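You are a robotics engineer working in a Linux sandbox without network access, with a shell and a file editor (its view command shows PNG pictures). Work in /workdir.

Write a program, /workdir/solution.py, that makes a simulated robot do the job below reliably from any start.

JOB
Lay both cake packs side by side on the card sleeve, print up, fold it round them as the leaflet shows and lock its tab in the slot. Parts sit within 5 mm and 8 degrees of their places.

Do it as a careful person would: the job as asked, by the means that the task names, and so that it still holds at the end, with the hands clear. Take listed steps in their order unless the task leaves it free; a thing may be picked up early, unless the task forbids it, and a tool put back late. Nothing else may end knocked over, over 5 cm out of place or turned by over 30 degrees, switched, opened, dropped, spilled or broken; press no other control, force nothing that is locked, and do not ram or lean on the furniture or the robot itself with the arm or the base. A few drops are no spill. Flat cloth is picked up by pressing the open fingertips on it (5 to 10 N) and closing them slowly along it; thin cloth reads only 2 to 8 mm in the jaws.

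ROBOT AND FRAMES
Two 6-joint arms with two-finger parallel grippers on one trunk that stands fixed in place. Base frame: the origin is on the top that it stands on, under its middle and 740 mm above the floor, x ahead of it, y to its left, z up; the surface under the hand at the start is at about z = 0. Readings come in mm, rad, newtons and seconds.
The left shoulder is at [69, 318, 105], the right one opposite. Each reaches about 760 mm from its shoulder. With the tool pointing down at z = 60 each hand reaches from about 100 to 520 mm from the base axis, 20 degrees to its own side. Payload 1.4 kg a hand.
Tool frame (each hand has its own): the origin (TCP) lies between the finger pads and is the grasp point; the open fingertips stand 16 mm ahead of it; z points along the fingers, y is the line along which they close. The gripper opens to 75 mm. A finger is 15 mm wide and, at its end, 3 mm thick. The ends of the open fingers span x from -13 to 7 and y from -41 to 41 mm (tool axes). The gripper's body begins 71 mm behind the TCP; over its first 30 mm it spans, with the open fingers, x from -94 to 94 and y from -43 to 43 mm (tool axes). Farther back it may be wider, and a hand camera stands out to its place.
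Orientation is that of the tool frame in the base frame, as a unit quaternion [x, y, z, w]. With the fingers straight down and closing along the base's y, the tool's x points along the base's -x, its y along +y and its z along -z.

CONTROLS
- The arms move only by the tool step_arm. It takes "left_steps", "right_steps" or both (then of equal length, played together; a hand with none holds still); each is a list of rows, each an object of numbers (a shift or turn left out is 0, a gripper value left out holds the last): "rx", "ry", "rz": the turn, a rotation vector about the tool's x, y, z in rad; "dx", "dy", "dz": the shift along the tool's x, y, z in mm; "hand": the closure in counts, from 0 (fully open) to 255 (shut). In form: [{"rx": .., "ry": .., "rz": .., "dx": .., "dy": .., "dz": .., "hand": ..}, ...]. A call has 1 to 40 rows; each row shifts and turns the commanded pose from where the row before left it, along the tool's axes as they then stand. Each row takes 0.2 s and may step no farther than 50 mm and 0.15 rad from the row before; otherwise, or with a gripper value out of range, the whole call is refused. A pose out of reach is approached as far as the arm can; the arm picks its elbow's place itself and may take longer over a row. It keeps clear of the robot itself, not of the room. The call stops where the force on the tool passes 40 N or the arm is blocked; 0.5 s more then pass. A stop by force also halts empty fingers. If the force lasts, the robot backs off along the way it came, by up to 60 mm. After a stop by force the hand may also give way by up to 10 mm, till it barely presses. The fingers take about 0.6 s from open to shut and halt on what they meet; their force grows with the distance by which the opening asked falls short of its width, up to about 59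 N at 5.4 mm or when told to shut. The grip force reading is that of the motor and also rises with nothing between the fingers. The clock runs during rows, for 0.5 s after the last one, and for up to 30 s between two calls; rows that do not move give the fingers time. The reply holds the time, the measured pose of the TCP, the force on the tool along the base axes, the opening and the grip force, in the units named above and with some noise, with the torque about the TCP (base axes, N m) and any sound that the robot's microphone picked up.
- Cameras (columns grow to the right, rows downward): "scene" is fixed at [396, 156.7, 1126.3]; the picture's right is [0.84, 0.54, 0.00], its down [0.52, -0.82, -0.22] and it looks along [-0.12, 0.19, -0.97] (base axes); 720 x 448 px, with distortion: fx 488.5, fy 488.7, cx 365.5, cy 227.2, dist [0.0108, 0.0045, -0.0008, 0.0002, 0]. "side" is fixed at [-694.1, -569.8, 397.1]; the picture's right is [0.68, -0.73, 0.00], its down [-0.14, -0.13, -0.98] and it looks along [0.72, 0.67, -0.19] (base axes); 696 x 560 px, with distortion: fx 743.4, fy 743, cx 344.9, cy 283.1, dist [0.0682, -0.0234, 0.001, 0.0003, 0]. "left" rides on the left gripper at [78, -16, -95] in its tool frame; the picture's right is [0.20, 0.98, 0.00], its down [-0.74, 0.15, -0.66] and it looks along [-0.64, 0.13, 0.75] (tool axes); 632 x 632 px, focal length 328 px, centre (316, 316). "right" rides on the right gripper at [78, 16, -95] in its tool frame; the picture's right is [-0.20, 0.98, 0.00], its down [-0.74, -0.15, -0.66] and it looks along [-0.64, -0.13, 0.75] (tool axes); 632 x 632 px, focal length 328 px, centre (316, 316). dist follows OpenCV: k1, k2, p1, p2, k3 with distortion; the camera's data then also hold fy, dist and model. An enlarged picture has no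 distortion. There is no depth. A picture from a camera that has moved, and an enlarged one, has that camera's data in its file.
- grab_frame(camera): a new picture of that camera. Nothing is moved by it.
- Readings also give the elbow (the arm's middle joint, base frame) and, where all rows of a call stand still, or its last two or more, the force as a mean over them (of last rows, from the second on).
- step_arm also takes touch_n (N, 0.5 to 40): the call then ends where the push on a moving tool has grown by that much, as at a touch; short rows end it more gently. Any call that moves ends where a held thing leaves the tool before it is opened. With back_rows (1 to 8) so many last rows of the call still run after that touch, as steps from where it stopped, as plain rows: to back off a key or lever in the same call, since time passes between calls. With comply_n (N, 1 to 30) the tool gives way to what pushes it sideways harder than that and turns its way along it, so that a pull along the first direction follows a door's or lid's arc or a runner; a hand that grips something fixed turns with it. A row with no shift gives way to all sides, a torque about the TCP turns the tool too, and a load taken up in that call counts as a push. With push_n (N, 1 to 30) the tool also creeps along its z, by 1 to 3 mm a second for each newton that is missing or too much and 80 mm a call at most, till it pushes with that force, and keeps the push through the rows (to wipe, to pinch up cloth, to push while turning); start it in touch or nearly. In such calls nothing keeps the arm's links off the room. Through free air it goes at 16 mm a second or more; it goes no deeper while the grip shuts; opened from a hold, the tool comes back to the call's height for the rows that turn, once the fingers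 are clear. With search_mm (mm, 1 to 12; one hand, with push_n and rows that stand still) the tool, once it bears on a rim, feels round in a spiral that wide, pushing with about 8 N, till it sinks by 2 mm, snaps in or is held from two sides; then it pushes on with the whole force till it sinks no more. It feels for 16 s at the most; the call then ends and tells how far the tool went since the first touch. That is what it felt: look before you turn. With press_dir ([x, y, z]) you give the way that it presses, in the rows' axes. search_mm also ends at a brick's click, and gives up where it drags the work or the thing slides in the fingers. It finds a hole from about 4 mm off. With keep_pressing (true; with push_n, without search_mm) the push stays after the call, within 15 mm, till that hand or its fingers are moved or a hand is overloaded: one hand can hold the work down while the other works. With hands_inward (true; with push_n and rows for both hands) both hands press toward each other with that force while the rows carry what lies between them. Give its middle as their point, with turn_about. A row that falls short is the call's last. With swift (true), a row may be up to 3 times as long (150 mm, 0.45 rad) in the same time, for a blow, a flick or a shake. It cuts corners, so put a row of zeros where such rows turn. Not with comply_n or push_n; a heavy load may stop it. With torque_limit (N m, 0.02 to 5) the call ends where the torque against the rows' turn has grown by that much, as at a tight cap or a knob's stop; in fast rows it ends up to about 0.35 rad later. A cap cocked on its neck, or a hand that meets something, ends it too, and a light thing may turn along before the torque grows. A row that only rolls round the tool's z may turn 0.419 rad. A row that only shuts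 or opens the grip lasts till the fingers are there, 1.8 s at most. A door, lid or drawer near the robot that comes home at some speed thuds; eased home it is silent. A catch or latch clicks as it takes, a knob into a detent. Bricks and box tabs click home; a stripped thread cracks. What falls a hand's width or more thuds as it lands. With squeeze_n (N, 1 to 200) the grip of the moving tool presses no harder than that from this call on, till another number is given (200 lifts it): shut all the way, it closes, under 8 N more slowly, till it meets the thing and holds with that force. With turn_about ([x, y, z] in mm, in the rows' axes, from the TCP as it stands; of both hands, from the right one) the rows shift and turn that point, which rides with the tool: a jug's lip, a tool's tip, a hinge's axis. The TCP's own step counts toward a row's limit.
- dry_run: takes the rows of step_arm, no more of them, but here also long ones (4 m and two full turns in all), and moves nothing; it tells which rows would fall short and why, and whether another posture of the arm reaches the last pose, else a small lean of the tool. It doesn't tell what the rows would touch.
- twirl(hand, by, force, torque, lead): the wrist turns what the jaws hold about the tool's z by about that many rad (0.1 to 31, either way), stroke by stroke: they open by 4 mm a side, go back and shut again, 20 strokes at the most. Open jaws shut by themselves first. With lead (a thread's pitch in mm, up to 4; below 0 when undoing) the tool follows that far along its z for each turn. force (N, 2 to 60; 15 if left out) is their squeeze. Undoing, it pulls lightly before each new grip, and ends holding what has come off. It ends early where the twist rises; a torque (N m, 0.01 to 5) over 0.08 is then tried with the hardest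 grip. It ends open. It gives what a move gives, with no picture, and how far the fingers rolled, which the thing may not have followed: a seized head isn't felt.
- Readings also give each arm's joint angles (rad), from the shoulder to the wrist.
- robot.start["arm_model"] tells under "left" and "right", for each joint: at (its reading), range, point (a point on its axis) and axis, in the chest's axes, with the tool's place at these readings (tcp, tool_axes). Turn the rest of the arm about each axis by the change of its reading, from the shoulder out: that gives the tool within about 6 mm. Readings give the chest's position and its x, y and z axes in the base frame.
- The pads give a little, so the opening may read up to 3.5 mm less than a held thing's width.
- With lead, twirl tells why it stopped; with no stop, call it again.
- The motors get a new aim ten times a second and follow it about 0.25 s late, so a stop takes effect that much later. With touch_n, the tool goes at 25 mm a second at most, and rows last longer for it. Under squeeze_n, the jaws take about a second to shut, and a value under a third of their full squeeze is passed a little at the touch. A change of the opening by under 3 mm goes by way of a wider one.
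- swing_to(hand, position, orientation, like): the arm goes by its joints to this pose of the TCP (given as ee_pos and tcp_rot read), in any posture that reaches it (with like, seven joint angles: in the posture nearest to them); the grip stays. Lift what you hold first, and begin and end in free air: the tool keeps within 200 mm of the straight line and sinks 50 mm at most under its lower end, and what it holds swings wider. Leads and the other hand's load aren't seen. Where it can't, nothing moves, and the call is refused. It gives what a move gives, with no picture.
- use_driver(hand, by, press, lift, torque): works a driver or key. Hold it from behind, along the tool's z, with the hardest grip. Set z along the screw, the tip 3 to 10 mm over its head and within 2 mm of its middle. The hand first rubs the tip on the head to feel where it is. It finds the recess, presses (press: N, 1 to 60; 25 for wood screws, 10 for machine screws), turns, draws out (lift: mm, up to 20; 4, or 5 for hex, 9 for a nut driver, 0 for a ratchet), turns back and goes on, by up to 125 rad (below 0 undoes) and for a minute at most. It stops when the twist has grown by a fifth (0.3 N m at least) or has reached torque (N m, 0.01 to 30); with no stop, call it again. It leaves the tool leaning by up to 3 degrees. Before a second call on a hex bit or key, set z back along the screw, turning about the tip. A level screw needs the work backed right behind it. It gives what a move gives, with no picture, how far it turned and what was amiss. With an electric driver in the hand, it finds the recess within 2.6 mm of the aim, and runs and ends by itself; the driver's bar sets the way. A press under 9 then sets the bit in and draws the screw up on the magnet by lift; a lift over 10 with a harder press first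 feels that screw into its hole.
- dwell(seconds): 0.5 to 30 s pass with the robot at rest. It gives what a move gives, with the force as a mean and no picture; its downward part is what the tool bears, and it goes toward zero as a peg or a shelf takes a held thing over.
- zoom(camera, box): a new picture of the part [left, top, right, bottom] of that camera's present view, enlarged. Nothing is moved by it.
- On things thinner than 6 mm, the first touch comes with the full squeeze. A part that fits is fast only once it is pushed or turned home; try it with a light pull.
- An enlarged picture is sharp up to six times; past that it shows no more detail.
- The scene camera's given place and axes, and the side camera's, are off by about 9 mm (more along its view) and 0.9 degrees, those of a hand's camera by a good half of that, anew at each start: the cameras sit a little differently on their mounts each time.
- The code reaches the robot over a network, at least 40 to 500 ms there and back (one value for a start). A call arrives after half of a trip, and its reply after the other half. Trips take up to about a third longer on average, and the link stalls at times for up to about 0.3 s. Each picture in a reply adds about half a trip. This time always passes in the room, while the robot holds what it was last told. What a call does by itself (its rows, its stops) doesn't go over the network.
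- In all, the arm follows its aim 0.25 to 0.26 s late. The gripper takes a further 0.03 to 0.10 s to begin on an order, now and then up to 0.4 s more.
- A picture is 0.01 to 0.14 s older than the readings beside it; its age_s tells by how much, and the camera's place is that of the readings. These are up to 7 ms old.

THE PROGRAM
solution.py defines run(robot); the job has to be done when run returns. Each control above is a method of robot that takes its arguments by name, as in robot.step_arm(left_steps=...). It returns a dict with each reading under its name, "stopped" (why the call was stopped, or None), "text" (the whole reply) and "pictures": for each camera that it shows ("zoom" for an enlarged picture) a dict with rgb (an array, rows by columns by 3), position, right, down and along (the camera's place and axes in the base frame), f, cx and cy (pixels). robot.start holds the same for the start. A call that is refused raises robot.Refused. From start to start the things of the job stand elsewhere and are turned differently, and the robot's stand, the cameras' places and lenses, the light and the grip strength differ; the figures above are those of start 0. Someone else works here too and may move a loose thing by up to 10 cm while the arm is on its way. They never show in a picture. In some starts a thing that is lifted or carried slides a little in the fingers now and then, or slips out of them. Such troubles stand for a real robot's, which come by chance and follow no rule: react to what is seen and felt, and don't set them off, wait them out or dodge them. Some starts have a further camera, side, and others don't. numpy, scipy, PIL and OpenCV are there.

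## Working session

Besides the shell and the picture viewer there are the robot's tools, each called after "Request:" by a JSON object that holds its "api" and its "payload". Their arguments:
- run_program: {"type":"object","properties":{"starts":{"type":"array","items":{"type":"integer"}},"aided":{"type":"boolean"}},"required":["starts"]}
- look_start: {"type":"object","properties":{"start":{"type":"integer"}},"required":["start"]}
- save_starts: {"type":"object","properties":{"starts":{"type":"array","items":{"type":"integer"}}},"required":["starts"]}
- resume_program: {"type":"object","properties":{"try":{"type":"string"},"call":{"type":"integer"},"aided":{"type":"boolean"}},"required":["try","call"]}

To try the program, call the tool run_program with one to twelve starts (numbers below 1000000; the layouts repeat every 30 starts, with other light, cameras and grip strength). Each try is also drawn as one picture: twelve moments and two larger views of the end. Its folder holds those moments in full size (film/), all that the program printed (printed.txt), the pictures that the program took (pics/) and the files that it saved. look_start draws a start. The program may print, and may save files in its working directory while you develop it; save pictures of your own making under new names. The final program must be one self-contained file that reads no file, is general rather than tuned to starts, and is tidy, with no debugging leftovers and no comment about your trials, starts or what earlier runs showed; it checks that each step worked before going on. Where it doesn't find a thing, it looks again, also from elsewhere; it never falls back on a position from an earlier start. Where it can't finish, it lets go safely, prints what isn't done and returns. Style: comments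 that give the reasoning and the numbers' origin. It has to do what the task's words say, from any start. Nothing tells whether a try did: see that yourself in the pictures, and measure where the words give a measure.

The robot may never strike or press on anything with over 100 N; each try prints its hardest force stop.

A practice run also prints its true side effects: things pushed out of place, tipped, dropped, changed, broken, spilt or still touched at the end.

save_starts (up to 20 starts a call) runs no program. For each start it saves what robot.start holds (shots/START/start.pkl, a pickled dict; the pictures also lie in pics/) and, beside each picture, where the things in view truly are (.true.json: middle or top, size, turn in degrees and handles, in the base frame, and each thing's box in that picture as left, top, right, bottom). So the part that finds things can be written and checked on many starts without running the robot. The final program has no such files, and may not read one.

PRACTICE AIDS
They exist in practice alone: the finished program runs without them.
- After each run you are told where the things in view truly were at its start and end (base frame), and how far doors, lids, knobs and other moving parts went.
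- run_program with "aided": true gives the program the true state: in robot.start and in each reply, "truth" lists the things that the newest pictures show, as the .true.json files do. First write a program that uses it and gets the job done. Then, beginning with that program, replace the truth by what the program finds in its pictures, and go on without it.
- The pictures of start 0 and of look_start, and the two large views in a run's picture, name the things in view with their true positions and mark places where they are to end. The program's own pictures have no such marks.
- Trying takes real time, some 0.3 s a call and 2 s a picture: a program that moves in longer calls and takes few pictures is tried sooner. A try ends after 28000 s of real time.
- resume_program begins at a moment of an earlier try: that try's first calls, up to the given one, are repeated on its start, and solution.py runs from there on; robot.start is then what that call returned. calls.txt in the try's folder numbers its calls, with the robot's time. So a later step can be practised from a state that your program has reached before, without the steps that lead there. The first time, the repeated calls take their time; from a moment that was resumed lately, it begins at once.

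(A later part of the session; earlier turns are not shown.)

```bash
cd /workdir && cat src/d_plans* src/e_motion*
```

```text
# ---------------------------------------------------------------------------- hand poses

def hand_at(x, z, lean=90.0, tilt=0.0, camera=1, y=0.0, finger=0.0):
    """The tool's pose in a thing's frame, with the fingers closing in its x-z plane.

    The point between the fingertips, or the one `finger` mm beside it, is at (x, y, z).
    lean is the angle from the x axis up to the fingers; tilt then tips the hand toward the
    side (+y or -y) that its camera is on. Both are in degrees.
    """
    return (shift(x, y, z) @ turn(Y, rad(90.0 - lean)) @ shift(-finger)
            @ turn(Z, camera * np.pi / 2) @ turn(X, np.pi) @ turn(Y, -rad(tilt)) @ shift(z=-TIP))


def on_panel(folds, panel, along, off=0.0):
    """x, z and slope of a point on a panel, `along` from its hinge and `off` its outer face."""
    T = panel_frames(rad(np.array(folds, float)))[panel] @ shift(along - PANELS[panel] / 2, 0, -off)
    return T[X, 3], T[Z, 3], float(sum(folds[:panel]))


# Tilted by 45 degrees, the wide side of the gripper points up: the hand can then pinch the tab
# wall just above the table and swing it over the packs.
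PINCH_LEAN, PINCH_DEPTH = 42.0, 24.0
# A hinge springs back to about half of its sharpest crease. So the tab wall's hinge is first
# bent far past square; then the side wall is stood up and the top begun.
CREASING = [(5, 5, 70), (6, 6, 100), (6, 6, 141), (10, 10, 100), (30, 25, 75), (50, 35, 60),
            (60, 40, 55), (70, 45, 45), (78, 50, 35), (85, 55, 25), (65, 45, 50), (42, 30, 62)]
CURLED_FOLDS = rad([40.0, 26.0, 66.0])
LOCK_TILT = 30.0
# Side wall and top as the fingertip pushes them over, and the hand's lean.
PUSHING_OVER = [(40, 26, 50), (54, 40, 60), (66, 53, 70), (74, 67, 75), (80, 80, 80), (84, 88, 85)]
GRIP_HEIGHT, HOVER = 25.0, 56.0     # of the fingertips, to hold a pack and to pass over one


def pinch_tilt(camera, side):
    """The camera sits off the middle; where that puts it lower, it allows less tilt."""
    return 45.0 if camera == side else 38.0


def fold_poses(camera, side):
    """The poses that bound the hand's way through the fold."""
    tilt = pinch_tilt(camera, side)
    poses = [hand_at(x, z, PINCH_LEAN, tilt, camera) for x, z in ((267, 21), (228, 13))]
    poses += [hand_at(*on_panel(folds, 3, PINCH_DEPTH), tilt, camera) for folds in CREASING]
    poses += [hand_at(*on_panel((side, top, 0), 2, 68)[:2], lean, LOCK_TILT, camera)
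              for side, top, lean in PUSHING_OVER[::2]]
    poses += [hand_at(90, 190, 120, tilt, camera), hand_at(150, 105, 50, 40, camera),
              hand_at(-25, 35, 120, LOCK_TILT, camera), hand_at(-60, 110, 110, LOCK_TILT, camera),
              hand_at(7, 30, 90, 10, camera), hand_at(7, 75, 90, 10, camera)]
    return np.array(poses)


def grips():
    """Ways to hold a pack, as tool poses in its frame, and how awkward each one is."""
    camera, tilt, lean = grid([-1, 1], [-15, 0, 12, 25, 38], [90, 78, 102, 68, 112]).T
    # A leaning hand has one fingertip higher, which must still get below the pack's top.
    height = GRIP_HEIGHT - 0.25 * np.abs(lean - 90)
    awkward = np.abs(tilt - 8) / 60 + np.abs(lean - 90) / 8
    return turn(Z, np.pi / 2) @ hand_at(0, height, lean, tilt, camera), awkward


# Ways to press both open fingertips on the flat sleeve, along its middle line.
PRESSES = np.array([hand_at(x, CARD, 90, tilt, camera)
                    for tilt in (5, 25) for x in (95, 45, 155, -10) for camera in (1, -1)])


# -------------------------------------------------------------------------------- planning

# Balls (x, y, z, radius) that cover the links, in their frames, as the pictures show them.
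ARM_BALLS = [[[0, 0, z, 38] for z in (150, 210)] + [[0, 0, 264, 58]],
             [[x, 0, 58, 40] for x in (60, 120, 180)] + [[245, 0, 60, 46]],
             [[74, 0, z, 40] for z in (5, 60)]]
FINGER_BALLS = [[0, 1.5, 14, 2], [-17, 3.5, -1, 3.5], [3, 3.5, -1, 3.5], [-44, 6, -30, 6],
                [0, 8, -25, 8], [-84, 8, -48, 8], [-4, 14, -54, 14], [-44, 14, -58, 14],
                [-80, 14, -62, 14]]
PACK_BALLS = grid([-52, -18, 18, 52], [-17, 17], [8, 32], [10])
TABLE_BOX = shift(z=-500), np.array([2000, 2000, 500 + CARD])


class Room:
    """What the arm has to keep clear of. Postures are given as the joints read them."""

    def __init__(self, belief, leaflet, table, idle):
        self.side, self.leaflet, self.table = belief.side, leaflet, table
        self.base = arm_base(self.side)
        self.offsets, self.moved = belief.errors(belief.middle, belief.x)
        # The robot works from the nearest edge; a wall may stand behind any other one.
        self.walled = np.argsort(table.inside(self.base))[1:]
        # Two balls of 110 mm cover the forearm's end and the hand of the arm that stays idle.
        _, _, wrist, tool = links(idle, -self.side)
        self.idle = wrist[:3, 3], placed(tool, [[0, 0, -70]])[0]

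    def frames(self, q):
        return [self.moved @ T for T in links(q + self.offsets, self.side)]

    def joints_for(self, tool):
        return joints_for(inv(self.moved) @ tool, self.side) - self.offsets

    def balls(self, q, width, load=None):
        """Middles and radii of balls round the arm, and round a pack held at `load`."""
        hand = [[-44, 0, -135, 34], [-44, 0, -100, 34], [78, -16 * self.side, -105, 20],
                [35, -8 * self.side, -112, 12], *grid([-80, -5], [-31, 31], [-68], [12])]
        hand += [[x, s * (width / 2 + y), z, r] for s in (-1, 1) for x, y, z, r in FINGER_BALLS]
        if load is not None:
            hand += list(np.c_[placed(load, PACK_BALLS[:, :3]), PACK_BALLS[:, 3]])
        parts = [np.array(part, float) for part in ARM_BALLS + [hand]]
        frames = self.frames(q)
        middles = [placed(T, part[:, :3]) for T, part in zip(frames, parts)]
        as_read = placed(links(q, self.side)[-1], parts[-1][:, :3])
        return np.concatenate(middles, -2), np.concatenate(parts)[:, 3], as_read

    def clearance(self, q, width, boxes=(), load=None):
        """The room left (mm) beyond the safety margins, also round boxes (pose, half sizes)."""
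        P, radius, hand = self.balls(np.nan_to_num(q), width, load)
        gaps = [leaflet_distance(P, self.leaflet) - 18,
                self.table.inside(P)[..., self.walled].min(-1),
                norm(P[..., :2], axis=-1) - np.where(P[..., Z] < 70, 60, 45)]
        gaps += [norm(P - middle, axis=-1) - 110 for middle in self.idle]
        gaps += [box_distance(placed(inv(T), P), half) - 8 for T, half in boxes]
        # The robot's own guard holds the hand about 70 mm off its base's axis, up to z = 160.
        column = np.hypot(np.maximum(hand[..., Z] - 160, 0), norm(hand[..., :2] - self.base, axis=-1))
        return np.min([(np.min(gaps, 0) - radius).min(-1),
                       (column - 72 - radius[-column.shape[-1]:]).min(-1),
                       400 * (slack(q) - 0.04)], 0)

    def room_for(self, tool, width, boxes=(), load=None):
        return self.clearance(self.joints_for(tool), width, boxes, load)

    def route(self, start, goal, margin, width, boxes, load=None):
        """A smooth path of the joints that keeps `margin` mm of room, less near its ends."""
        def curves(bends, t):
            t = t[:, None]
            return ((1 - t) * start + t * goal
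                    + 3 * t * (1 - t) * ((1 - t) * bends[:, None, :6] + t * bends[:, None, 6:]))

        def rating(bends, count):
            q = curves(bends, np.linspace(0, 1, count))
            tips = placed(links(q, self.side)[-1], [[0, 0, TIP], [0, 0, -120]])
            steps = norm(np.diff(tips, axis=1, prepend=tips[:, :1]), axis=-1).max(-1)
            gone, room = np.cumsum(steps, -1), self.clearance(q, width, boxes, load)
            wanted = np.minimum(room[:, :1] + 0.25 * gone, room[:, -1:] + 0.25 * (gone[:, -1:] - gone))
            short = np.maximum(np.minimum(wanted, margin) - room, 0)
            # A pack is carried low, so that it comes to no harm if it slips out.
            height = 0 if load is None else 6 * tips[:, :, 0, Z].mean(-1)
            return short.max(-1), gone[:, -1] + height + 15 * short.max(-1) + 30 * short.mean(-1)

        count = int(np.clip(np.abs(goal - start).max() / 0.07, 10, 36))
        bends = np.zeros(12)
        if load is not None or rating(bends[None], 2 * count)[0] > 1:
            bends = search(lambda bends: -rating(bends, count)[1], bends, 0.3, 30, 48)[0]
            if rating(bends[None], 3 * count)[0] > margin + 6:
                raise Setback('the arm finds no free way')
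        # It starts and ends gently, in rows of at most 30 mm and 0.1 rad.
        q = curves(bends[None], np.linspace(0, 1, 50))[0]
        length = norm(np.diff(links(q, self.side)[-1][:, :3, 3], axis=0), axis=-1).sum()
        rows = int(1.5 * max(length / 30, np.abs(np.diff(q, axis=0)).sum(0).max() / 0.1)) + 3
        return curves(bends[None], 0.5 - 0.5 * np.cos(np.linspace(0, np.pi, rows + 1)[1:]))[0]

    def lying_room(self, spots, outline, supported):
        """The room left round a flat thing's outline, and inside the table's edges."""
        P = on_table(placed(flat(spots), on_table(outline))[..., :2])
        inside = self.table.inside(P)
        return np.min([leaflet_distance(P, self.leaflet).min(-1) - 18,
                       inside[..., self.walled].min((-1, -2)),
                       inside[..., supported, :].min((-1, -2)) - 12], 0)

    def robot_room(self, spots, outline):
        """The room left between a flat thing and the arm's base plate and the mast's foot."""
        P = placed(flat(spots), on_table(outline))[..., :2]
        return np.minimum(box_distance(P - self.base, [36, 100]), norm(P, axis=-1) - 45).min(-1)

    def folding_room(self, sleeves):
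        """The room that the whole fold has with the sleeve at these spots, and the camera's side."""
        T = flat(sleeves)
        camera = np.sign(placed(inv(T), [[*self.base, 0]])[:, 0, Y])
        # The packs and the card beside them need the table; the flat tail may overhang.
        loaded = grid([-65, 65], [-60, 60])
        outline = np.r_[loaded, grid([150, 255], [-40, 40])]
        room = np.minimum(self.lying_room(sleeves, outline, slice(0, 6)),
                          self.robot_room(sleeves, outline))
        for left, right in zip(fold_poses(1, self.side), fold_poses(-1, self.side)):
            live = room > -10
            tool = T[live] @ np.where(camera[live, None, None] > 0, left, right)
            room[live] = np.minimum(room[live], self.room_for(tool, 40))
        return room, camera


SLEEVE_OUTLINE = grid(np.linspace(*SLEEVE_ENDS, 12), [-CARD_WIDTH / 2, CARD_WIDTH / 2])
SLEEVE_MIDDLE = np.mean(SLEEVE_ENDS)
PACK_OUTLINE = grid(np.linspace(-60, 60, 5), [-25, 25])
AMPLE = 40.0    # mm of room for the fold; more is of no use


def sleeve_to_pack(sleeves, packs):
    """The gap between the flat sleeve and a pack; the two arrays of spots broadcast."""
    P = placed(shift(-SLEEVE_MIDDLE) @ inv(flat(sleeves)) @ flat(packs), on_table(PACK_OUTLINE))
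    return box_distance(P[..., :2], [np.ptp(SLEEVE_ENDS) / 2, CARD_WIDTH / 2]).min(-1)


class Slides:
    """The ways that the flat sleeve can be slid over the table, on a lattice of its spots."""
    STEP, TURNS = 24, 24

    def __init__(self, room):
        self.room = room
        steps = np.arange(-22, 23)
        cells = grid(steps, steps, range(self.TURNS))
        middles = np.c_[room.base + cells[:, :2] * self.STEP, cells[:, 2] * 2 * np.pi / self.TURNS]
        spots = spot_of(flat(middles) @ shift(-SLEEVE_MIDDLE))
        free = self.lying_room(spots)
        keep = np.flatnonzero(free > -25)
        pressed = np.zeros(len(keep), bool)
        for press in PRESSES:
            pressed[~pressed] = room.room_for(flat(spots[keep[~pressed]]) @ press, OPEN) > 4
        keep = keep[pressed]
        self.spots, cells = spots[keep], cells[keep].astype(int)
        # Tight places are dear rather than forbidden, as the sleeve may start in one.
        self.toll = (1 + np.maximum(15 - free[keep], 0) ** 2 / 50
                     + 2 * (room.robot_room(self.spots, SLEEVE_OUTLINE) < 0))
        self.folding = room.folding_room(self.spots)[0]
        number = {tuple(cell): i for i, cell in enumerate(cells.tolist())}
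        pairs = [(i, number.get((x + a, y + b, (t + c) % self.TURNS)))
                 for a, b, c in grid(*[(-1, 0, 1)] * 3).astype(int).tolist()[:13]
                 for (x, y, t), i in number.items()]
        self.first, self.second = np.array([pair for pair in pairs if pair[1] is not None]).T
        self.length = self.apart(self.spots[self.first], self.spots[self.second])

    def lying_room(self, spots):
        # The card lies steady as long as its middle third is on the table.
        outline = np.r_[[[20, 0], [170, 0]], SLEEVE_OUTLINE]
        return self.room.lying_room(spots, outline, slice(0, 2))

    @staticmethod
    def apart(a, b):
        ends = [[x, 0, 0] for x in SLEEVE_ENDS]
        return np.sqrt(((placed(flat(a), ends) - placed(flat(b), ends)) ** 2).sum(-1).mean(-1))

    def best(self, sleeve, packs):
        """The cost and the spots of the best slide past these packs to a good folding spot."""
        gap = np.min([sleeve_to_pack(self.spots, pack) for pack in packs]
                     + [np.full(len(self.spots), 99)], 0)
        toll = self.toll + np.maximum(20 - gap, 0) ** 2 / 25
        open_ = np.minimum(gap[self.first], gap[self.second]) > 0
        weights = self.length * (toll[self.first] + toll[self.second]) / 2
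        ways = coo_matrix((weights[open_], (self.first[open_], self.second[open_])), (len(gap),) * 2)
        start = np.argmin(self.apart(self.spots, sleeve) + 2 * toll + 99 * (gap <= 0))
        cost, before = dijkstra(ways, directed=False, indices=start, return_predecessors=True)
        cost += 1.2 * np.maximum(AMPLE - self.folding, 0) ** 2 + 20 * np.maximum(25 - gap, 0)
        cost[self.folding < 0] = np.inf
        path = [cost.argmin()]
        while before[path[-1]] >= 0:
            path.append(before[path[-1]])
        return cost.min(), np.r_[[sleeve], self.spots[path[::-1]]]

    def roomiest(self, spot, packs):
        """The best spot for folding between this point of the lattice and its neighbours."""
        def score(spots):
            gap = np.min([sleeve_to_pack(spots, pack) for pack in packs], 0)
            return (np.minimum(self.room.folding_room(spots)[0], AMPLE) + np.minimum(gap, 25)
                    - self.apart(spots, spot) / 8)
        return search(score, spot, [8, 8, 0.08], 12, 32)[0]

    def parking(self, pack, other, path):
        """A handy spot for a pack, off the sleeve's path and clear of the other pack."""
        room = self.room
        radius, angle, skew = grid(np.arange(190, 480, 16), rad(np.arange(-180, 180, 4)),
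                                   rad([-45, 0, 45, 90])).T
        spots = np.c_[room.base + radius[:, None] * np.c_[np.cos(angle), np.sin(angle)], angle + skew]
        free = np.minimum(room.lying_room(spots, PACK_OUTLINE * 1.15, slice(None)),
                          room.robot_room(spots, PACK_OUTLINE) - 10)
        spots, free = spots[free > 0], free[free > 0]
        beside = placed(inv(flat(other)) @ flat(spots), on_table(PACK_OUTLINE))[..., :2]
        tools, awkward = grips()
        reach = np.max([np.minimum(room.room_for(flat(spots) @ tool, OPEN),
                                   room.room_for(shift(z=HOVER - GRIP_HEIGHT) @ flat(spots) @ tool, OPEN))
                        for tool in tools[awkward < 0.3]], 0)
        free = np.min([free + 15, reach, box_distance(beside, PACK[:2] / 2).min(-1) - 25,
                       sleeve_to_pack(path[:, None], spots).min(0) - 22], 0)
        merit = np.minimum(free, 25) - norm(spots[:, :2] - pack[:2], axis=-1) / 40
        merit[free < 0] = -np.inf
        return spots[merit.argmax()] if np.isfinite(merit.max()) else None

    def plan(self, sleeve, packs):
        """The sleeve's path, and the packs (number, spot) that have to make way first."""
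        plans = []
        for away in ([], [0], [1], [0, 1], [1, 0]):
            cost, path = self.best(sleeve, [packs[i] for i in (0, 1) if i not in away])
            # Setting a pack aside is about as much trouble as 400 mm of sliding.
            plans.append((cost + 400 * len(away), away, path))
        for cost, away, path in sorted(plans, key=lambda plan: plan[0]):
            spots = list(packs)
            for i in away:
                if np.isfinite(cost) and spots[1 - i] is not None:
                    spots[i] = self.parking(packs[i], spots[1 - i], path)
            if np.isfinite(cost) and all(spot is not None for spot in spots):
                return np.r_[path[:-1], [self.roomiest(path[-1], spots)]], [(i, spots[i]) for i in away]
        raise Setback('there is no way to bring the sleeve to a place with room for folding')


# ---------------------------------------------------------------------------- moving the arm

def pose_read(reply, name):
    T = shift(*reply[name + '_ee_pos'])
    T[:3, :3] = Rotation.from_quat(reply[name + '_tcp_rot']).as_matrix()
    return T


ARM_NAMES = {1: 'left', -1: 'right'}


class Arm:
    """Drives one arm so that its joints come to read what is asked for.

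    Friction leaves each joint short of its command, and weight pulls it down. Both are
    learnt from the moves through free air and added to the commands.
    """

    def __init__(self, robot, side, weight_torques):
        self.robot, self.side, self.name = robot, side, ARM_NAMES[side]
        self.weight_torques = weight_torques
        self.take(robot.start)
        self.aim = links(self.q, side)[-1]          # the commanded pose that rows start from
        self.goal, self.heading, self.trim = self.q, np.zeros(6), np.zeros(6)
        # The sums of a ridge regression for each joint, on heading, weight and a constant.
        self.squares, self.products = np.array([np.diag([0.2, 1.0, 0.5])] * 6), np.zeros((6, 3))

    def take(self, reply):
        self.q = joints_for(pose_read(reply, self.name), self.side)
        self.width = reply[self.name + '_grip_width']
        self.clicked = 'click' in reply['text']

    def causes(self):
        return np.stack([self.heading, self.weight_torques(self.goal), np.ones(6)], -1)

    def lead(self):
        """How far the command has to be ahead of the goal."""
        return (np.linalg.solve(self.squares, self.products[..., None])[..., 0] * self.causes()).sum(-1)

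    def learn(self):
        causes, lag = self.causes(), joints_for(self.aim, self.side) - self.q
        if np.abs(lag).max() < 0.1:
            self.squares = self.squares + causes[:, :, None] * causes[:, None]
            self.products = self.products + causes * lag[:, None]

    def head_for(self, q, change, least):
        """The rows that take the command on to this goal."""
        self.heading = np.where(np.abs(change) > least, np.sign(change), self.heading)
        self.goal, rows = q, []
        for T in straight(self.aim, links(q + self.lead() + self.trim, self.side)[-1], 45, 0.14):
            step = vector_of(inv(self.aim) @ T).tolist()
            rows.append(dict(zip(('dx', 'dy', 'dz', 'rx', 'ry', 'rz'), step)))
            self.aim = T
        return rows

    def send(self, rows, **options):
        for first in range(0, len(rows), 40):
            reply = self.robot.step_arm(**{self.name + '_steps': rows[first:first + 40]}, **options)
            self.take(reply)
            if reply['stopped']:
                # After a stop the robot's command lies where the hand has got to.
                self.aim, self.goal, self.trim = links(self.q, self.side)[-1], self.q, np.zeros(6)
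                raise Setback(f"the arm was stopped ({reply['stopped']})")

    @staticmethod
    def closure(width):
        return int(np.clip(round(255 * (1 - width / OPEN)), 0, 255))

    def follow(self, path, width=None, **options):
        """Go through these postures, one to a row, and take up this opening on the way."""
        if not (slack(path) > -0.05).all():
            raise Setback('the hand cannot reach that far')
        rows = [row for q in path for row in self.head_for(q, q - self.goal, 4e-4)]
        if width is not None:
            rows[0]['hand'] = self.closure(width)
        self.send(rows, **options)

    def grip(self, width, squeeze=200):
        self.send([{'hand': self.closure(width)}, {}], squeeze_n=squeeze)

    def miss(self):
        """How far (mm) the fingertips are from their goal."""
        tips = placed(links(np.array([self.q, self.goal]), self.side)[-1], FINGERTIPS)
        return norm(tips[0] - tips[1], axis=-1).max()

    def settle(self, within=1.2):
        """Trim the command till the hand is there. Only for a hand that touches nothing."""
        for _ in range(3):
            if self.miss() < within:
                break
            if self.miss() > 25:
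                raise Setback('the hand is held back')
            error = self.goal - self.q
            self.trim = self.trim + 0.9 * error
            self.send(self.head_for(self.goal, error, 3e-3))
```

```bash
cd /workdir && cat src/f_cell*
```

```text
# ------------------------------------------------------------------------------------ the job

SLEEVE, PACKS = 0, (1, 2)
NAMES = 'the sleeve', 'a pack', 'a pack'


def between(waypoints, steps):
    """Rows that lead through the waypoints, no column changing by more than its step."""
    waypoints = np.array(waypoints, float)
    return np.concatenate([np.linspace(a, b, int(np.max(np.abs(b - a) / steps)) + 2)[1:]
                           for a, b in zip(waypoints, waypoints[1:])])


class Cell:
    """The robot with what it knows: how it looks at things and gets from place to place."""

    def __init__(self, robot):
        self.robot = robot
        scene = self.scene_picture(robot.start['pictures']['scene'])
        self.leaflet, share = find_leaflet(scene, scene.given)
        if share < 0.3:
            raise Setback('the leaflet is not to be seen')
        # The arm on whose side most of the green and yellow lies does the job.
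        cells = on_table(grid(np.arange(-400, 700, 6), np.arange(-800, 800, 6)))
        coloured = scene.mask.any(0) & ~leaflet_blot(scene, scene.given, self.leaflet)
        cells = cells[scene.at(coloured, scene.pixels(scene.given, cells))]
        if not len(cells):
            raise Setback('nothing lies on the table')
        self.standing = np.median(cells[:, :2], 0)
        side = 1 if self.standing[Y] > 0 else -1
        self.idle = joints_for(pose_read(robot.start, ARM_NAMES[-side]), -side)
        azimuth = np.arctan2(*(self.standing - arm_base(side))[::-1])
        self.belief = Belief(side, np.array([-side * azimuth, 0.5, 1.7, 0.8, np.pi / 2, 0]))
        self.arm = Arm(robot, side, self.belief.weight_torques)
        self.lens = Picture(robot.start['pictures'][self.arm.name])
        self.mount = inv(pose_read(robot.start, self.arm.name)) @ self.lens.given
        self.scenes, self.lost, self.margin = [scene], {SLEEVE, *PACKS}, 40
        self.measure_room()

    @staticmethod
    def scene_picture(data):
        picture = Picture(data)
        picture.mount, picture.joints = None, None
        return picture.sort_colours(picture.given, on_table(grid(range(-200, 300, 12), range(-300, 300, 12))))

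    def measure_room(self):
        """Find leaflet and table anew, with the scene camera's pose as it is now known."""
        camera = self.belief.camera(self.scenes[0])
        self.leaflet = max((find_leaflet(picture, camera, self.leaflet) for picture in self.scenes[:3]),
                           key=lambda found: found[1])[0]
        table = Table(self.scenes[:3], camera, self.leaflet, [self.standing])
        self.room = Room(self.belief, self.leaflet, table, self.idle)

    # ---- moving

    def tool(self):
        return self.belief.tool(self.arm.q)

    def boxes(self, things):
        boxes = zip(self.belief.boxes(self.arm.q), BOX_HALF, BOX_THING)
        return [(T, half) for T, half, thing in boxes if thing in things]

    def obstacles(self):
        return [TABLE_BOX] + self.boxes({SLEEVE, *PACKS} - self.lost - {self.belief.held})

    def load(self):
        return self.belief.things()[self.belief.held] if self.belief.held else None

    def travel(self, q, width=None):
        """Go round all obstacles to this posture, and take up this opening on the way."""
        arm = self.arm
        path = self.room.route(arm.goal, q, self.margin, max(arm.width, width or 0),
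                               self.obstacles(), self.load())
        self.belief.leave(norm(q - arm.goal))
        arm.trim = np.zeros(6)
        arm.follow(path, width)
        arm.learn()
        if arm.miss() > 40:
            raise Setback('the hand did not get there')

    def travel_to(self, tool, width=None):
        q = self.belief.readings_for(tool)
        if not slack(q) > 0:
            raise Setback('the hand cannot reach that far')
        self.travel(q, width)

    def glide(self, tools, width=None, **options):
        start = self.arm.goal
        self.arm.follow(self.belief.readings_for(np.asarray(tools)), width, **options)
        self.belief.leave(norm(self.arm.goal - start))

    def go(self, tool, step=12.0, width=None, **options):
        """Go straight to this pose."""
        self.glide(straight(self.belief.tool(self.arm.goal), tool, step, 0.008 * step), width, **options)

    def rise(self, mm, step=12.0, width=None):
        self.go(shift(z=mm) @ self.belief.tool(self.arm.goal), step, width)

    def press(self, tool, depth=5.0):
        """Bear down on what lies at this pose. The arm gives about 1 mm for each newton."""
        self.go(shift(z=5) @ tool)
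        self.arm.settle(1.5)
        sunk = depth
        for _ in range(3):
            self.go(shift(z=-sunk) @ tool, 5)
            beyond = self.tool()[Z, 3] - tool[Z, 3] + sunk
            if beyond > 0.7 * depth:
                break
            sunk += depth - beyond
        return shift(z=-sunk)

    # ---- looking

    def hand_picture(self):
        picture = Picture(self.robot.grab_frame(camera=self.arm.name)['pictures'][self.arm.name])
        picture.mount = self.mount
        picture.joints = joints_for(picture.given @ inv(self.mount), self.arm.side)
        camera = self.belief.camera(picture)
        cells = camera[:2, 3] + grid(range(-400, 400, 12), range(-400, 400, 12))
        picture.sort_colours(camera, on_table(cells[self.room.table.inside(cells).min(-1) > 20]))
        mount = self.mount @ pose(self.belief.x[Belief.AT['mount']])
        picture.blind = (leaflet_blot(picture, camera, self.leaflet)
                         | gripper_blot(picture, mount, self.arm.width))
        return picture

    def glance(self, things=(SLEEVE, *PACKS)):
        """Look from where the hand is. Returns the things that showed well."""
        picture = self.hand_picture()
        if self.arm.width > OPEN - 1:
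            self.belief.see_fingertips(picture)
        shown, belied = self.belief.see(picture, [thing for thing in things if thing not in self.lost])
        self.doubted = belied
        return shown

    def viewpoint(self, points, unlike=()):
        """A nearby posture from which the hand's camera sees these points, other than `unlike`."""
        room, lens, middle = self.room, self.lens, points.mean(0)
        lens.light = lens.rgb[..., 0]
        hidden = gripper_blot(lens, self.mount, OPEN)
        boxes = self.obstacles()

        def score(q):
            camera = room.frames(q)[-1] @ self.mount
            uv = lens.pixels(camera, points)
            ray = camera[:, :3, 3] - middle
            distance = norm(ray, axis=-1)
            sight = middle + ray[:, None] * np.array([[0.25], [0.5], [0.75]])
            merit = (16 * (lens.shows(uv, 25) & ~lens.at(hidden, uv)).mean(-1)
                     + 2 * (ray * -camera[:, :3, Z]).sum(-1) / distance
                     + 5 * np.minimum(ray[:, Z] / distance, 0.75) - distance / 120
                     - 5 * (leaflet_distance(sight, self.leaflet).min(-1) < 30)
                     - 0.7 * norm(q - self.arm.goal, axis=-1)
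                     - np.maximum(self.margin + 5 - room.clearance(q, OPEN, boxes), 0) / 3)
            for before in unlike:
                merit += 2.5 * np.minimum(norm((q - before)[:, 3:], axis=-1), 1.2)
            return merit
        return search(score, self.arm.goal, 0.5, 60, 80)[0]

    def outline(self, things):
        return np.concatenate([placed(T, CORNERS * half) for T, half in self.boxes(things)])

    def look(self, things):
        """Measure these things with the hand's camera; those that don't show are searched for."""
        tried, wanted = [], set(things)
        for _ in range(5):
            self.find()
            self.travel(self.viewpoint(self.outline(wanted), tried), OPEN)
            tried.append(self.arm.goal)
            wanted -= self.glance()
            if not wanted:
                return
            if len(tried) > 1:
                self.lost |= wanted & self.doubted
        raise Setback(f'{NAMES[min(wanted)]} cannot be made out')

    def step_aside(self, points):
        """Lift the arm out of the scene camera's view of these points."""
        scene, boxes = self.scenes[0], self.obstacles()
        spots = scene.pixels(scene.given, points)

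        def score(q):
            P = self.room.balls(q, OPEN)[0]
            apart = norm(scene.pixels(scene.given, P[:, :15, None]) - spots, axis=-1).min(1)
            return (np.minimum(apart, 70).mean(-1) / 8 - 0.5 * norm(q - self.arm.goal, axis=-1)
                    - np.maximum(130 - P[..., Z].min(-1), 0) / 10
                    - np.maximum(self.margin + 25 - self.room.clearance(q, OPEN, boxes), 0) / 5)
        self.travel(search(score, self.arm.goal, 0.6, 30, 64)[0], OPEN)

    def pick_out(self, picture, camera):
        """Search a picture for the lost things. Returns the best guesses for those still lost."""
        ignored = softened(leaflet_blot(picture, camera, self.leaflet)) > 0.05
        guesses = []
        for thing in sorted(self.lost):
            if thing == SLEEVE:
                middle, share = find_oblong(picture, camera, GREEN, [np.ptp(SLEEVE_ENDS), CARD_WIDTH, CARD], ignored)
                ends = spot_of(flat(middle) @ turn(Z, np.array([0, np.pi])) @ shift(-SLEEVE_MIDDLE))
                slots = [slot_showing(picture, camera, end) for end in ends]
                spot, found = ends[np.argmax(slots)], share > 0.6 and abs(slots[0] - slots[1]) > 0.05
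            else:
                for other in set(PACKS) - self.lost:
                    ignored = ignored | (softened(picture.blot(camera, self.outline([other]))) > 0.1)
                spot, share = find_oblong(picture, camera, YELLOW, PACK, ignored)
                found = share > 0.55
            if found:
                self.lost.remove(thing)
                self.belief.put(thing, flat(spot), [25, 25, 0, 0, 0, 0.12])
                self.belief.see(picture, [thing])
            elif share > 0.1:
                guesses.append(spot)
        return guesses

    def find(self):
        """Find the lost things: with the scene camera and the arm aside, or with the hand's."""
        hiding, tried, guesses = [], [], []
        for attempt in range(8):
            if not self.lost:
                return
            if attempt % 2 and guesses:
                round_it = placed(flat(guesses[0]), on_table(grid([-150, 50, 250], [-80, 80])))
                self.travel(self.viewpoint(round_it, tried), OPEN)
                tried.append(self.arm.goal)
                picture = self.hand_picture()
            else:
                hiding.append(self.room.balls(self.arm.q, OPEN)[0][:15])
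                self.step_aside(np.concatenate(hiding + [on_table(np.tile(self.standing, (15, 1)))]))
                picture = self.scene_picture(self.robot.grab_frame(camera='scene')['pictures']['scene'])
                picture.joints = self.arm.q
                picture.blind = leaflet_blot(picture, self.belief.camera(picture), self.leaflet)
                self.scenes.append(picture)
                if len(self.scenes) == 2:
                    self.measure_room()
            guesses = self.pick_out(picture, self.belief.camera(picture)) or guesses
        raise Setback(f'{NAMES[min(self.lost)]} is not to be found')

    def survey(self):
        """Find everything, and calibrate the arm on views with the wrist in different postures."""
        self.find()
        tried = []
        for things in ((SLEEVE, *PACKS), (SLEEVE,), PACKS, (SLEEVE,)):
            self.travel(self.viewpoint(self.outline(things), tried), OPEN)
            tried.append(self.arm.goal)
            self.glance()
        self.measure_room()
        self.margin = 14
```

```bash
cd /workdir && cat src/g_job*
```

```text
# ------------------------------------------------------------------------------------ the job

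GAP = 7.0       # left between the packs at first, for the finger that sets the second one down
LOCKED_FOLDS, SPRUNG_FOLDS = rad([86.0, 94.0, 86.0]), rad([55.0, 55.0, 72.0])


class Job(Cell):
    """The steps of the job. Each looks at how things stand, so it can be begun again."""

    def sleeve(self):
        return self.belief.things()[SLEEVE]

    def camera_side(self):
        """The hand works from the side of the sleeve that its arm is on."""
        return np.sign(placed(inv(self.sleeve()), [[*self.room.base, 0]])[0, Y])

    def hand_at(self, x, z, lean, tilt, finger=0.0):
        return self.sleeve() @ hand_at(x, z, lean, tilt, self.camera_side(), finger=finger)

    def on_sleeve(self, pack):
        """A pack's x and y in the sleeve's frame, and its angle from lying crosswise."""
        x, y, yaw = spot_of(inv(self.sleeve()) @ self.belief.things()[pack])
        return np.array([x, y, wrapped(yaw - np.pi / 2, np.pi)])

    def disturb(self, mm, degrees, things=(SLEEVE, *PACKS)):
        for thing in things:
            self.belief.loosen(thing, mm, degrees)

    # ---- sliding the sleeve

    def bring_sleeve(self):
        """Slide the flat sleeve to a place where the hand has room for the whole fold."""
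        for strokes in range(24):
            sleeve, *packs = self.belief.spots()
            path, aside = self.slides.plan(sleeve, packs)
            here, there = self.room.folding_room(path[[0, -1]])[0]
            gap = max(sleeve_to_pack(sleeve, pack) for pack in packs)
            if gap > 22 and here > max(min(there - 5 - strokes, 24), 0):
                return
            if aside:
                self.carry(PACKS[aside[0][0]], inv(self.sleeve()) @ flat(aside[0][1]))
            else:
                self.stroke(path)
        raise Setback('the sleeve does not get to a place with room for folding')

    def stroke(self, path):
        """Slide the sleeve some way along this path under the two open fingertips."""
        middles = spot_of(flat(path) @ shift(SLEEVE_MIDDLE))
        middles[:, 2] = np.unwrap(middles[:, 2])
        middles = np.r_[middles[:1], between(middles, [5, 5, 0.035])]
        for _ in range(25):
            middles[1:-1] = (middles[:-2] + middles[1:-1] + middles[2:]) / 3
        # The card slips by a tenth under the fingers, so it is looked at every 16 cm.
        spots = spot_of(flat(middles) @ shift(-SLEEVE_MIDDLE))
        gone = np.r_[0, np.cumsum(Slides.apart(spots[1:], spots[:-1]))]
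        spots = spots[gone < 160]
        moves = inv(flat(spots[0])) @ flat(spots)
        tools = flat(spots)[:, None] @ PRESSES
        room = self.room.room_for(tools, OPEN, self.boxes(PACKS))
        room[0] = np.minimum(room[0], self.room.room_for(shift(z=40) @ tools[0], OPEN))
        room = np.minimum.accumulate(room)
        choice = np.argmax((np.minimum(room, 15) + 15 * (room > -3)).clip(0).sum(0)
                           * (1 - 0.015 * np.arange(len(PRESSES))))
        press, moves = PRESSES[choice], moves[room[:, choice] > -3]
        if len(moves) < 2:
            raise Setback('the fingers cannot get at the sleeve')
        before = self.belief.spots()[SLEEVE]
        self.travel_to(shift(z=40) @ self.sleeve() @ press, OPEN)
        self.glance()
        if SLEEVE in self.doubted:
            raise Setback('the sleeve is not where it was')
        if Slides.apart(before, self.belief.spots()[SLEEVE]) > 12:
            return
        start = self.sleeve()
        sunk = self.press(start @ press)
        self.glide(sunk @ start @ moves @ press)
        slid = vector_of(moves[-1])
        self.belief.put(SLEEVE, start @ moves[-1])
        self.belief.loosen(SLEEVE, 5 + 0.1 * norm(slid[:2]) + 20 * abs(slid[5]), 3 + 12 * abs(slid[5]))
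        self.rise(45)
        self.look([SLEEVE])

    # ---- laying the packs

    def choose_grip(self, pack, place):
        """A grip and opening that fit where the pack is and is to go, and the place for it."""
        tools, awkward = grips()
        T, raised = self.belief.things()[pack], shift(z=HOVER - GRIP_HEIGHT)
        places = place @ turn(Z, np.array([0, np.pi]))
        q = self.room.joints_for(T @ tools)
        there = self.room.joints_for((self.sleeve() @ places)[:, None] @ tools)
        room = np.minimum(self.room.clearance(q, OPEN), self.room.clearance(there, 60))
        for pose_of_pack in T, (self.sleeve() @ places)[:, None]:
            room = np.minimum(room, self.room.room_for(raised @ pose_of_pack @ tools, OPEN))
        merit = np.minimum(room, 30) - 20 * awkward - 2 * np.nan_to_num(norm(there - q, axis=-1))
        # A leaning grip tips the pack a little: good enough to park it, not to lay it in place.
        merit[(room < -4) | (place[Z, 3] > CARD / 2) & (awkward > 1)] = -np.inf
        widths = np.array([OPEN, 64, 56])
        beside = np.array([self.room.clearance(q, width, self.boxes(set(PACKS) - {pack}))
                           for width in widths])
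        merit = merit + (2 * np.minimum(beside, 0) + widths[:, None] / 4)[:, None]
        width, way, grip = np.unravel_index(merit.argmax(), merit.shape)
        if not np.isfinite(merit.max()):
            return None
        return tools[grip], widths[width], places[way]

    def pick_up(self, pack, place):
        """Grip a pack and lift it. Returns its place, turned the way that suits the grip."""
        for _ in range(4):
            choice, before = self.choose_grip(pack, place), self.belief.spots()[pack]
            if choice is None:
                return None
            grip, width, turned = choice
            self.travel_to(shift(z=HOVER - GRIP_HEIGHT) @ self.belief.things()[pack] @ grip, width)
            # The last look comes this late, because someone may have moved it meanwhile.
            if pack not in self.glance():
                self.rise(40)
                self.look([pack])
            if norm((self.belief.spots()[pack] - before) * [1, 1, 60]) < 8:
                break
        T = self.belief.things()[pack]
        self.go(shift(z=HOVER - GRIP_HEIGHT - 6) @ T @ grip)
        self.arm.settle(1.2 if width < OPEN else 3)
        self.go(T @ grip, 8)
        self.belief.loosen(pack, 2, 2)
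        if self.tool()[Z, 3] > (T @ grip)[Z, 3] + 9:
            raise Setback('the fingers came down on something')
        self.arm.settle(2.5)
        self.arm.grip(0, squeeze=15)
        if not self.holds_pack():
            self.belief.loosen(pack, 20, 10)
            raise Setback('the fingers did not get the pack')
        # The pads centre it and line it up; along them it stays as it lay.
        held = vector_of(inv(grip) @ inv(T) @ self.tool()) * [1, 0, 1, 0, 1, 0]
        self.belief.put(pack, inv(grip @ pose(held)), [5, 0.5, 3, 0.02, 0.07, 0.02])
        self.belief.held = pack
        self.rise(24, 8)
        return turned

    def holds_pack(self):
        # The pads give, so a pack reads up to 3.5 mm less than its width.
        return PACK[Y] - 4.5 < self.arm.width < PACK[Y] + 3

    def check_hold(self):
        if not self.holds_pack():
            self.lost.add(self.belief.held)
            self.belief.held = None
            raise Setback('the pack slipped out of the fingers')

    def release(self, height, width):
        pack, T = self.belief.held, self.tool() @ self.load()
        self.arm.grip(width)
        self.belief.held = None
        self.belief.put(pack, shift(z=height) @ flat(spot_of(T)), [2, 2, 0, 0, 0, 0.04])
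        self.rise(HOVER - GRIP_HEIGHT, 6)

    def carry(self, pack, place, aside=0.0):
        """Move a pack to this pose in the sleeve's frame, coming in from `aside` along its x."""
        turned = self.pick_up(pack, place)
        if turned is None:
            sleeve, *packs = self.belief.spots()
            spot = self.slides.parking(packs[pack - 1], packs[2 - pack], sleeve[None])
            if spot is None or place[Z, 3] < CARD / 2:
                raise Setback('a pack is out of reach')
            return self.carry(pack, inv(self.sleeve()) @ flat(spot))

        def over(height, x=0.0):
            return self.sleeve() @ shift(x, 0, height) @ turned @ inv(self.load())

        self.check_hold()
        self.travel_to(over(22, aside))
        self.check_hold()
        self.glance()
        self.go(over(22))
        self.arm.settle()
        self.go(over(5), 6)
        self.arm.settle(0.9)
        self.check_hold()
        self.go(over(-2), 3)
        self.release(place[Z, 3], PACK[Y] + (4 if aside else 12))
        self.belief.loosen(SLEEVE, 1, 0.5)
        if pack not in self.glance():
            self.look([pack])

    def lies_at(self, pack, x, play=2.5):
        return (np.abs(self.on_sleeve(pack) - [x, 0, 0]) < [play, 3, rad(4)]).all()

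    def lay_packs(self):
        """Lay the packs crosswise on the base panel, the one next to the hinges first."""
        places = PACK_PLACES + [GAP / 2, -GAP / 2]
        for _ in range(8):
            first, second = sorted(PACKS, key=lambda pack: norm(self.on_sleeve(pack)[:2] - [36, 0]))
            if self.lies_at(first, places[0] - 1.5, 4) and self.lies_at(second, places[1] + 1.5, 4):
                return
            if self.lies_at(first, places[0]):
                x = self.on_sleeve(first)[X] - PACK[Y] - GAP
                self.carry(second, shift(x, 0, CARD) @ turn(Z, np.pi / 2), aside=-15)
            else:
                self.carry(first, shift(places[0], 0, CARD) @ turn(Z, np.pi / 2))
        raise Setback('the packs do not come to lie in their places')

    def pack_places(self):
        return sorted((self.on_sleeve(pack)[X] for pack in PACKS), reverse=True)

    def snug_packs(self):
        """Draw the packs together and off the slot, which the tab needs free."""
        for _ in range(5):
            near, far = self.pack_places()
            if far > PACK_PLACES[1] - 1.7 and near < PACK_PLACES[0] + 4:
                return
            if near - far > PACK[Y] + 2.5:
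                # One fingertip bears on each pack, and closing the hand slides both inward.
                tool = self.hand_at((near + far) / 2, CARD + PACK[Z], 90, 10)
                self.travel_to(shift(z=16) @ tool, OPEN)
                self.press(tool)
                self.arm.grip(OPEN - (near - far - PACK[Y]) - 3)
                self.rise(20, 6)
            else:
                # One fingertip holds the card by its lip, and the other shoves the packs.
                tool = self.hand_at(-56.5, CARD, 115, 25)
                self.travel_to(self.hand_at(-66, 40, 115, 25), 0)
                self.go(self.hand_at(-58, 14, 115, 25))
                sunk = self.press(tool)
                width = np.clip(PACK_PLACES[1] - 25 + 56.5 - 9, 4, 12)
                self.glide([sunk @ self.hand_at(-56.5, CARD, 115, 25, -width / 2)], width)
                self.go(self.hand_at(-60, 12, 115, 25), width=0)
                self.go(self.hand_at(-75, 50, 115, 25))
            self.disturb(3, 1.5)
            self.look([SLEEVE, *PACKS])
        raise Setback('the packs do not come to lie together')

    # ---- folding

    def see_folds(self, guesses):
        """Measure the hinges, starting from the guess that fits a picture best."""
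        self.belief.bend(guesses[0], 8)
        tried = []
        for _ in range(3):
            self.travel(self.viewpoint(self.outline([SLEEVE, *PACKS]), tried), OPEN)
            tried.append(self.arm.goal)
            picture, merits = self.hand_picture(), []
            for guess in guesses:
                self.belief.bend(guess, 8)
                _, _, found, expected = self.belief.fit(picture, (SLEEVE, *PACKS))
                merits.append(2 * found.sum() - expected.sum())
            self.belief.bend(guesses[np.argmax(merits)], 8)
            if SLEEVE in self.belief.see(picture)[0]:
                return
        raise Setback('the folded card cannot be made out')

    def curled(self):
        return (self.belief.folds() > rad([25, 15, 55])).all()

    def crease(self):
        """Pinch the tab wall and bend the hinges so far that the card stays curled."""
        if self.curled():
            return
        folds = np.degrees(self.belief.folds())
        tilt = pinch_tilt(self.camera_side(), self.arm.side)
        lean = max(folds.sum(), PINCH_LEAN)

        def astride(along):
            # Opened by 26 mm, with the lower fingertip no nearer to the table than 3 mm.
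            x, z, _ = on_panel(folds, 3, along)
            return self.hand_at(x, max(z, 3 + 13 * np.cos(rad(lean))), lean, tilt)

        self.travel_to(shift(z=25) @ astride(62), 26)
        self.go(astride(60))
        self.arm.settle()
        self.go(astride(45), 6)
        self.arm.settle()
        self.go(astride(18), 8)
        self.disturb(4, 2)
        folds[2] += lean - folds.sum()
        self.go(self.hand_at(*on_panel(folds, 3, PINCH_DEPTH), tilt), 3, width=0, squeeze_n=200)
        self.arm.grip(0)
        # Card reads 1.1 to 1.4 mm in the jaws, and nothing reads 0.
        pinched = 0.5 < self.arm.width < 4
        for goal in CREASING:
            if not 0.5 < self.arm.width < 4:
                break
            self.glide([self.hand_at(*on_panel(row, 3, PINCH_DEPTH), tilt)
                        for row in between([folds, goal], [2.5, 3, 6])])
            folds = np.array(goal, float)
        self.belief.bend(rad(folds), 8)
        self.arm.grip(30 if pinched else 20)
        self.go(self.hand_at(*on_panel(folds, 3, 75), tilt), 8)
        self.see_folds([CURLED_FOLDS, FLAT_FOLDS, rad([3, 3, 66]), rad([25, 15, 66])])
        if not self.curled():
            raise Setback('the card does not stay curled')

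    def tips_at(self, top, outer):
        """The pose and opening with one fingertip at `top` and one at `outer` (x, z)."""
        across = np.subtract(top, outer)
        lean = 90 + np.degrees(np.arctan2(across[1], across[0]))
        return self.hand_at(*np.add(top, outer) / 2, lean, LOCK_TILT), norm(across)

    def move_tips(self, top, outer):
        tool, width = self.tips_at(top, outer)
        self.go(tool, 5, width if abs(width - self.arm.width) > 1 else None)

    def lock(self):
        """Push the curled card over the packs and steer the tab into the slot."""
        self.snug_packs()
        self.crease()
        side, top = np.degrees(self.belief.folds()[:2])
        stages = [(side, top, np.interp(side, [40, 80], [50, 80]))]
        stages += [stage for stage in PUSHING_OVER if stage[0] > side + 5]
        self.travel_to(self.hand_at(*on_panel((side, top, 0), 2, 68, 28)[:2], stages[0][2], 36), 0)
        self.disturb(2, 1)
        self.belief.bend(SPRUNG_FOLDS, 8)
        self.glide([self.hand_at(*on_panel((side, top, 0), 2, 68, 3)[:2], lean, LOCK_TILT)
                    for side, top, lean in between([stages[0]] + stages, [2.5, 3, 3])])
        # One fingertip holds the top down, but still 12 mm above the packs so that the tab
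        # clears the lip. The other opens, comes down outside the tab wall and bends it square.
        top = np.array([-5.0, 58.0])
        self.go(self.hand_at(*top, 88, LOCK_TILT), 5)
        self.arm.settle(2)
        self.glide([self.hand_at(*top, 88, LOCK_TILT, width / 2) for width in (20, 40, 58)], 58)
        for outer in (-60, 47), (-55, 40), (-51, 37), (-48, 36):
            self.move_tips(top, outer)
        self.arm.settle(1.5)
        self.debug('ready')
        # Both go down till the tab stands on the lip, and bear on it with about 6 N. Closing
        # then slides the tab inward till it drops into the slot.
        clicked = False
        for down, inward in (6, 0), (12, 0), (18, 0), (19, 2), (19, 4), (20, 6), (21, 8):
            self.move_tips(top - [inward / 2, down], np.array([-48 + 0.7 * inward, 36 - down]))
            self.debug((down, inward))
            clicked = self.arm.clicked
            if clicked:
                break
        self.go(self.hand_at(top[X], 52, 110, LOCK_TILT, 32), 6, width=64)
        self.go(self.hand_at(-28, 120, 110, LOCK_TILT, 32))
        self.see_folds([LOCKED_FOLDS, SPRUNG_FOLDS][::1 if clicked else -1])
        if np.abs(self.belief.folds() - LOCKED_FOLDS).max() > rad(12):
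            raise Setback('the tab did not lock')

    def debug(self, tag):
        pass

    # ---- setbacks

    def let_go(self):
        """Set down what is held, and lift the hand clear."""
        if self.belief.held and self.holds_pack():
            self.rise(-(self.tool() @ self.load())[Z, 3], 5)
            self.release(0, PACK[Y] + 8)
        elif self.belief.held:
            self.lost.add(self.belief.held)
            self.belief.held = None
        self.arm.grip(min(self.arm.width + 8, OPEN))
        low = placed(self.tool(), [[0, 0, TIP]])[0, Z]
        if low < 70:
            self.rise(70 - low)

    def persist(self, step):
        """Do a step; after a setback let go, look at everything anew and try again."""
        for attempt in range(6):
            try:
                if attempt:
                    self.let_go()
                    self.look([SLEEVE, *PACKS])
                return step()
            except (Setback, self.robot.Refused) as setback:
                print('Setback:', setback)
        raise Setback('it kept going wrong')

    def prepare(self):
        self.survey()
        self.slides = Slides(self.room)


def run(robot):
    steps = {'finding the things': Job.prepare, 'making room for the fold': Job.bring_sleeve,
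             'laying the packs on the sleeve': Job.lay_packs, 'folding and locking': Job.lock}
    job, left = None, list(steps)
    try:
        job = Job(robot)
        for name, step in steps.items():
            job.persist(lambda: step(job))
            left.remove(name)
    except Setback as setback:
        print(f"Giving up, as {setback}. Not done: {', '.join(left)}.")
        if job:
            job.let_go()
    else:
        print('Both packs are in the sleeve, and its tab is locked.')
```

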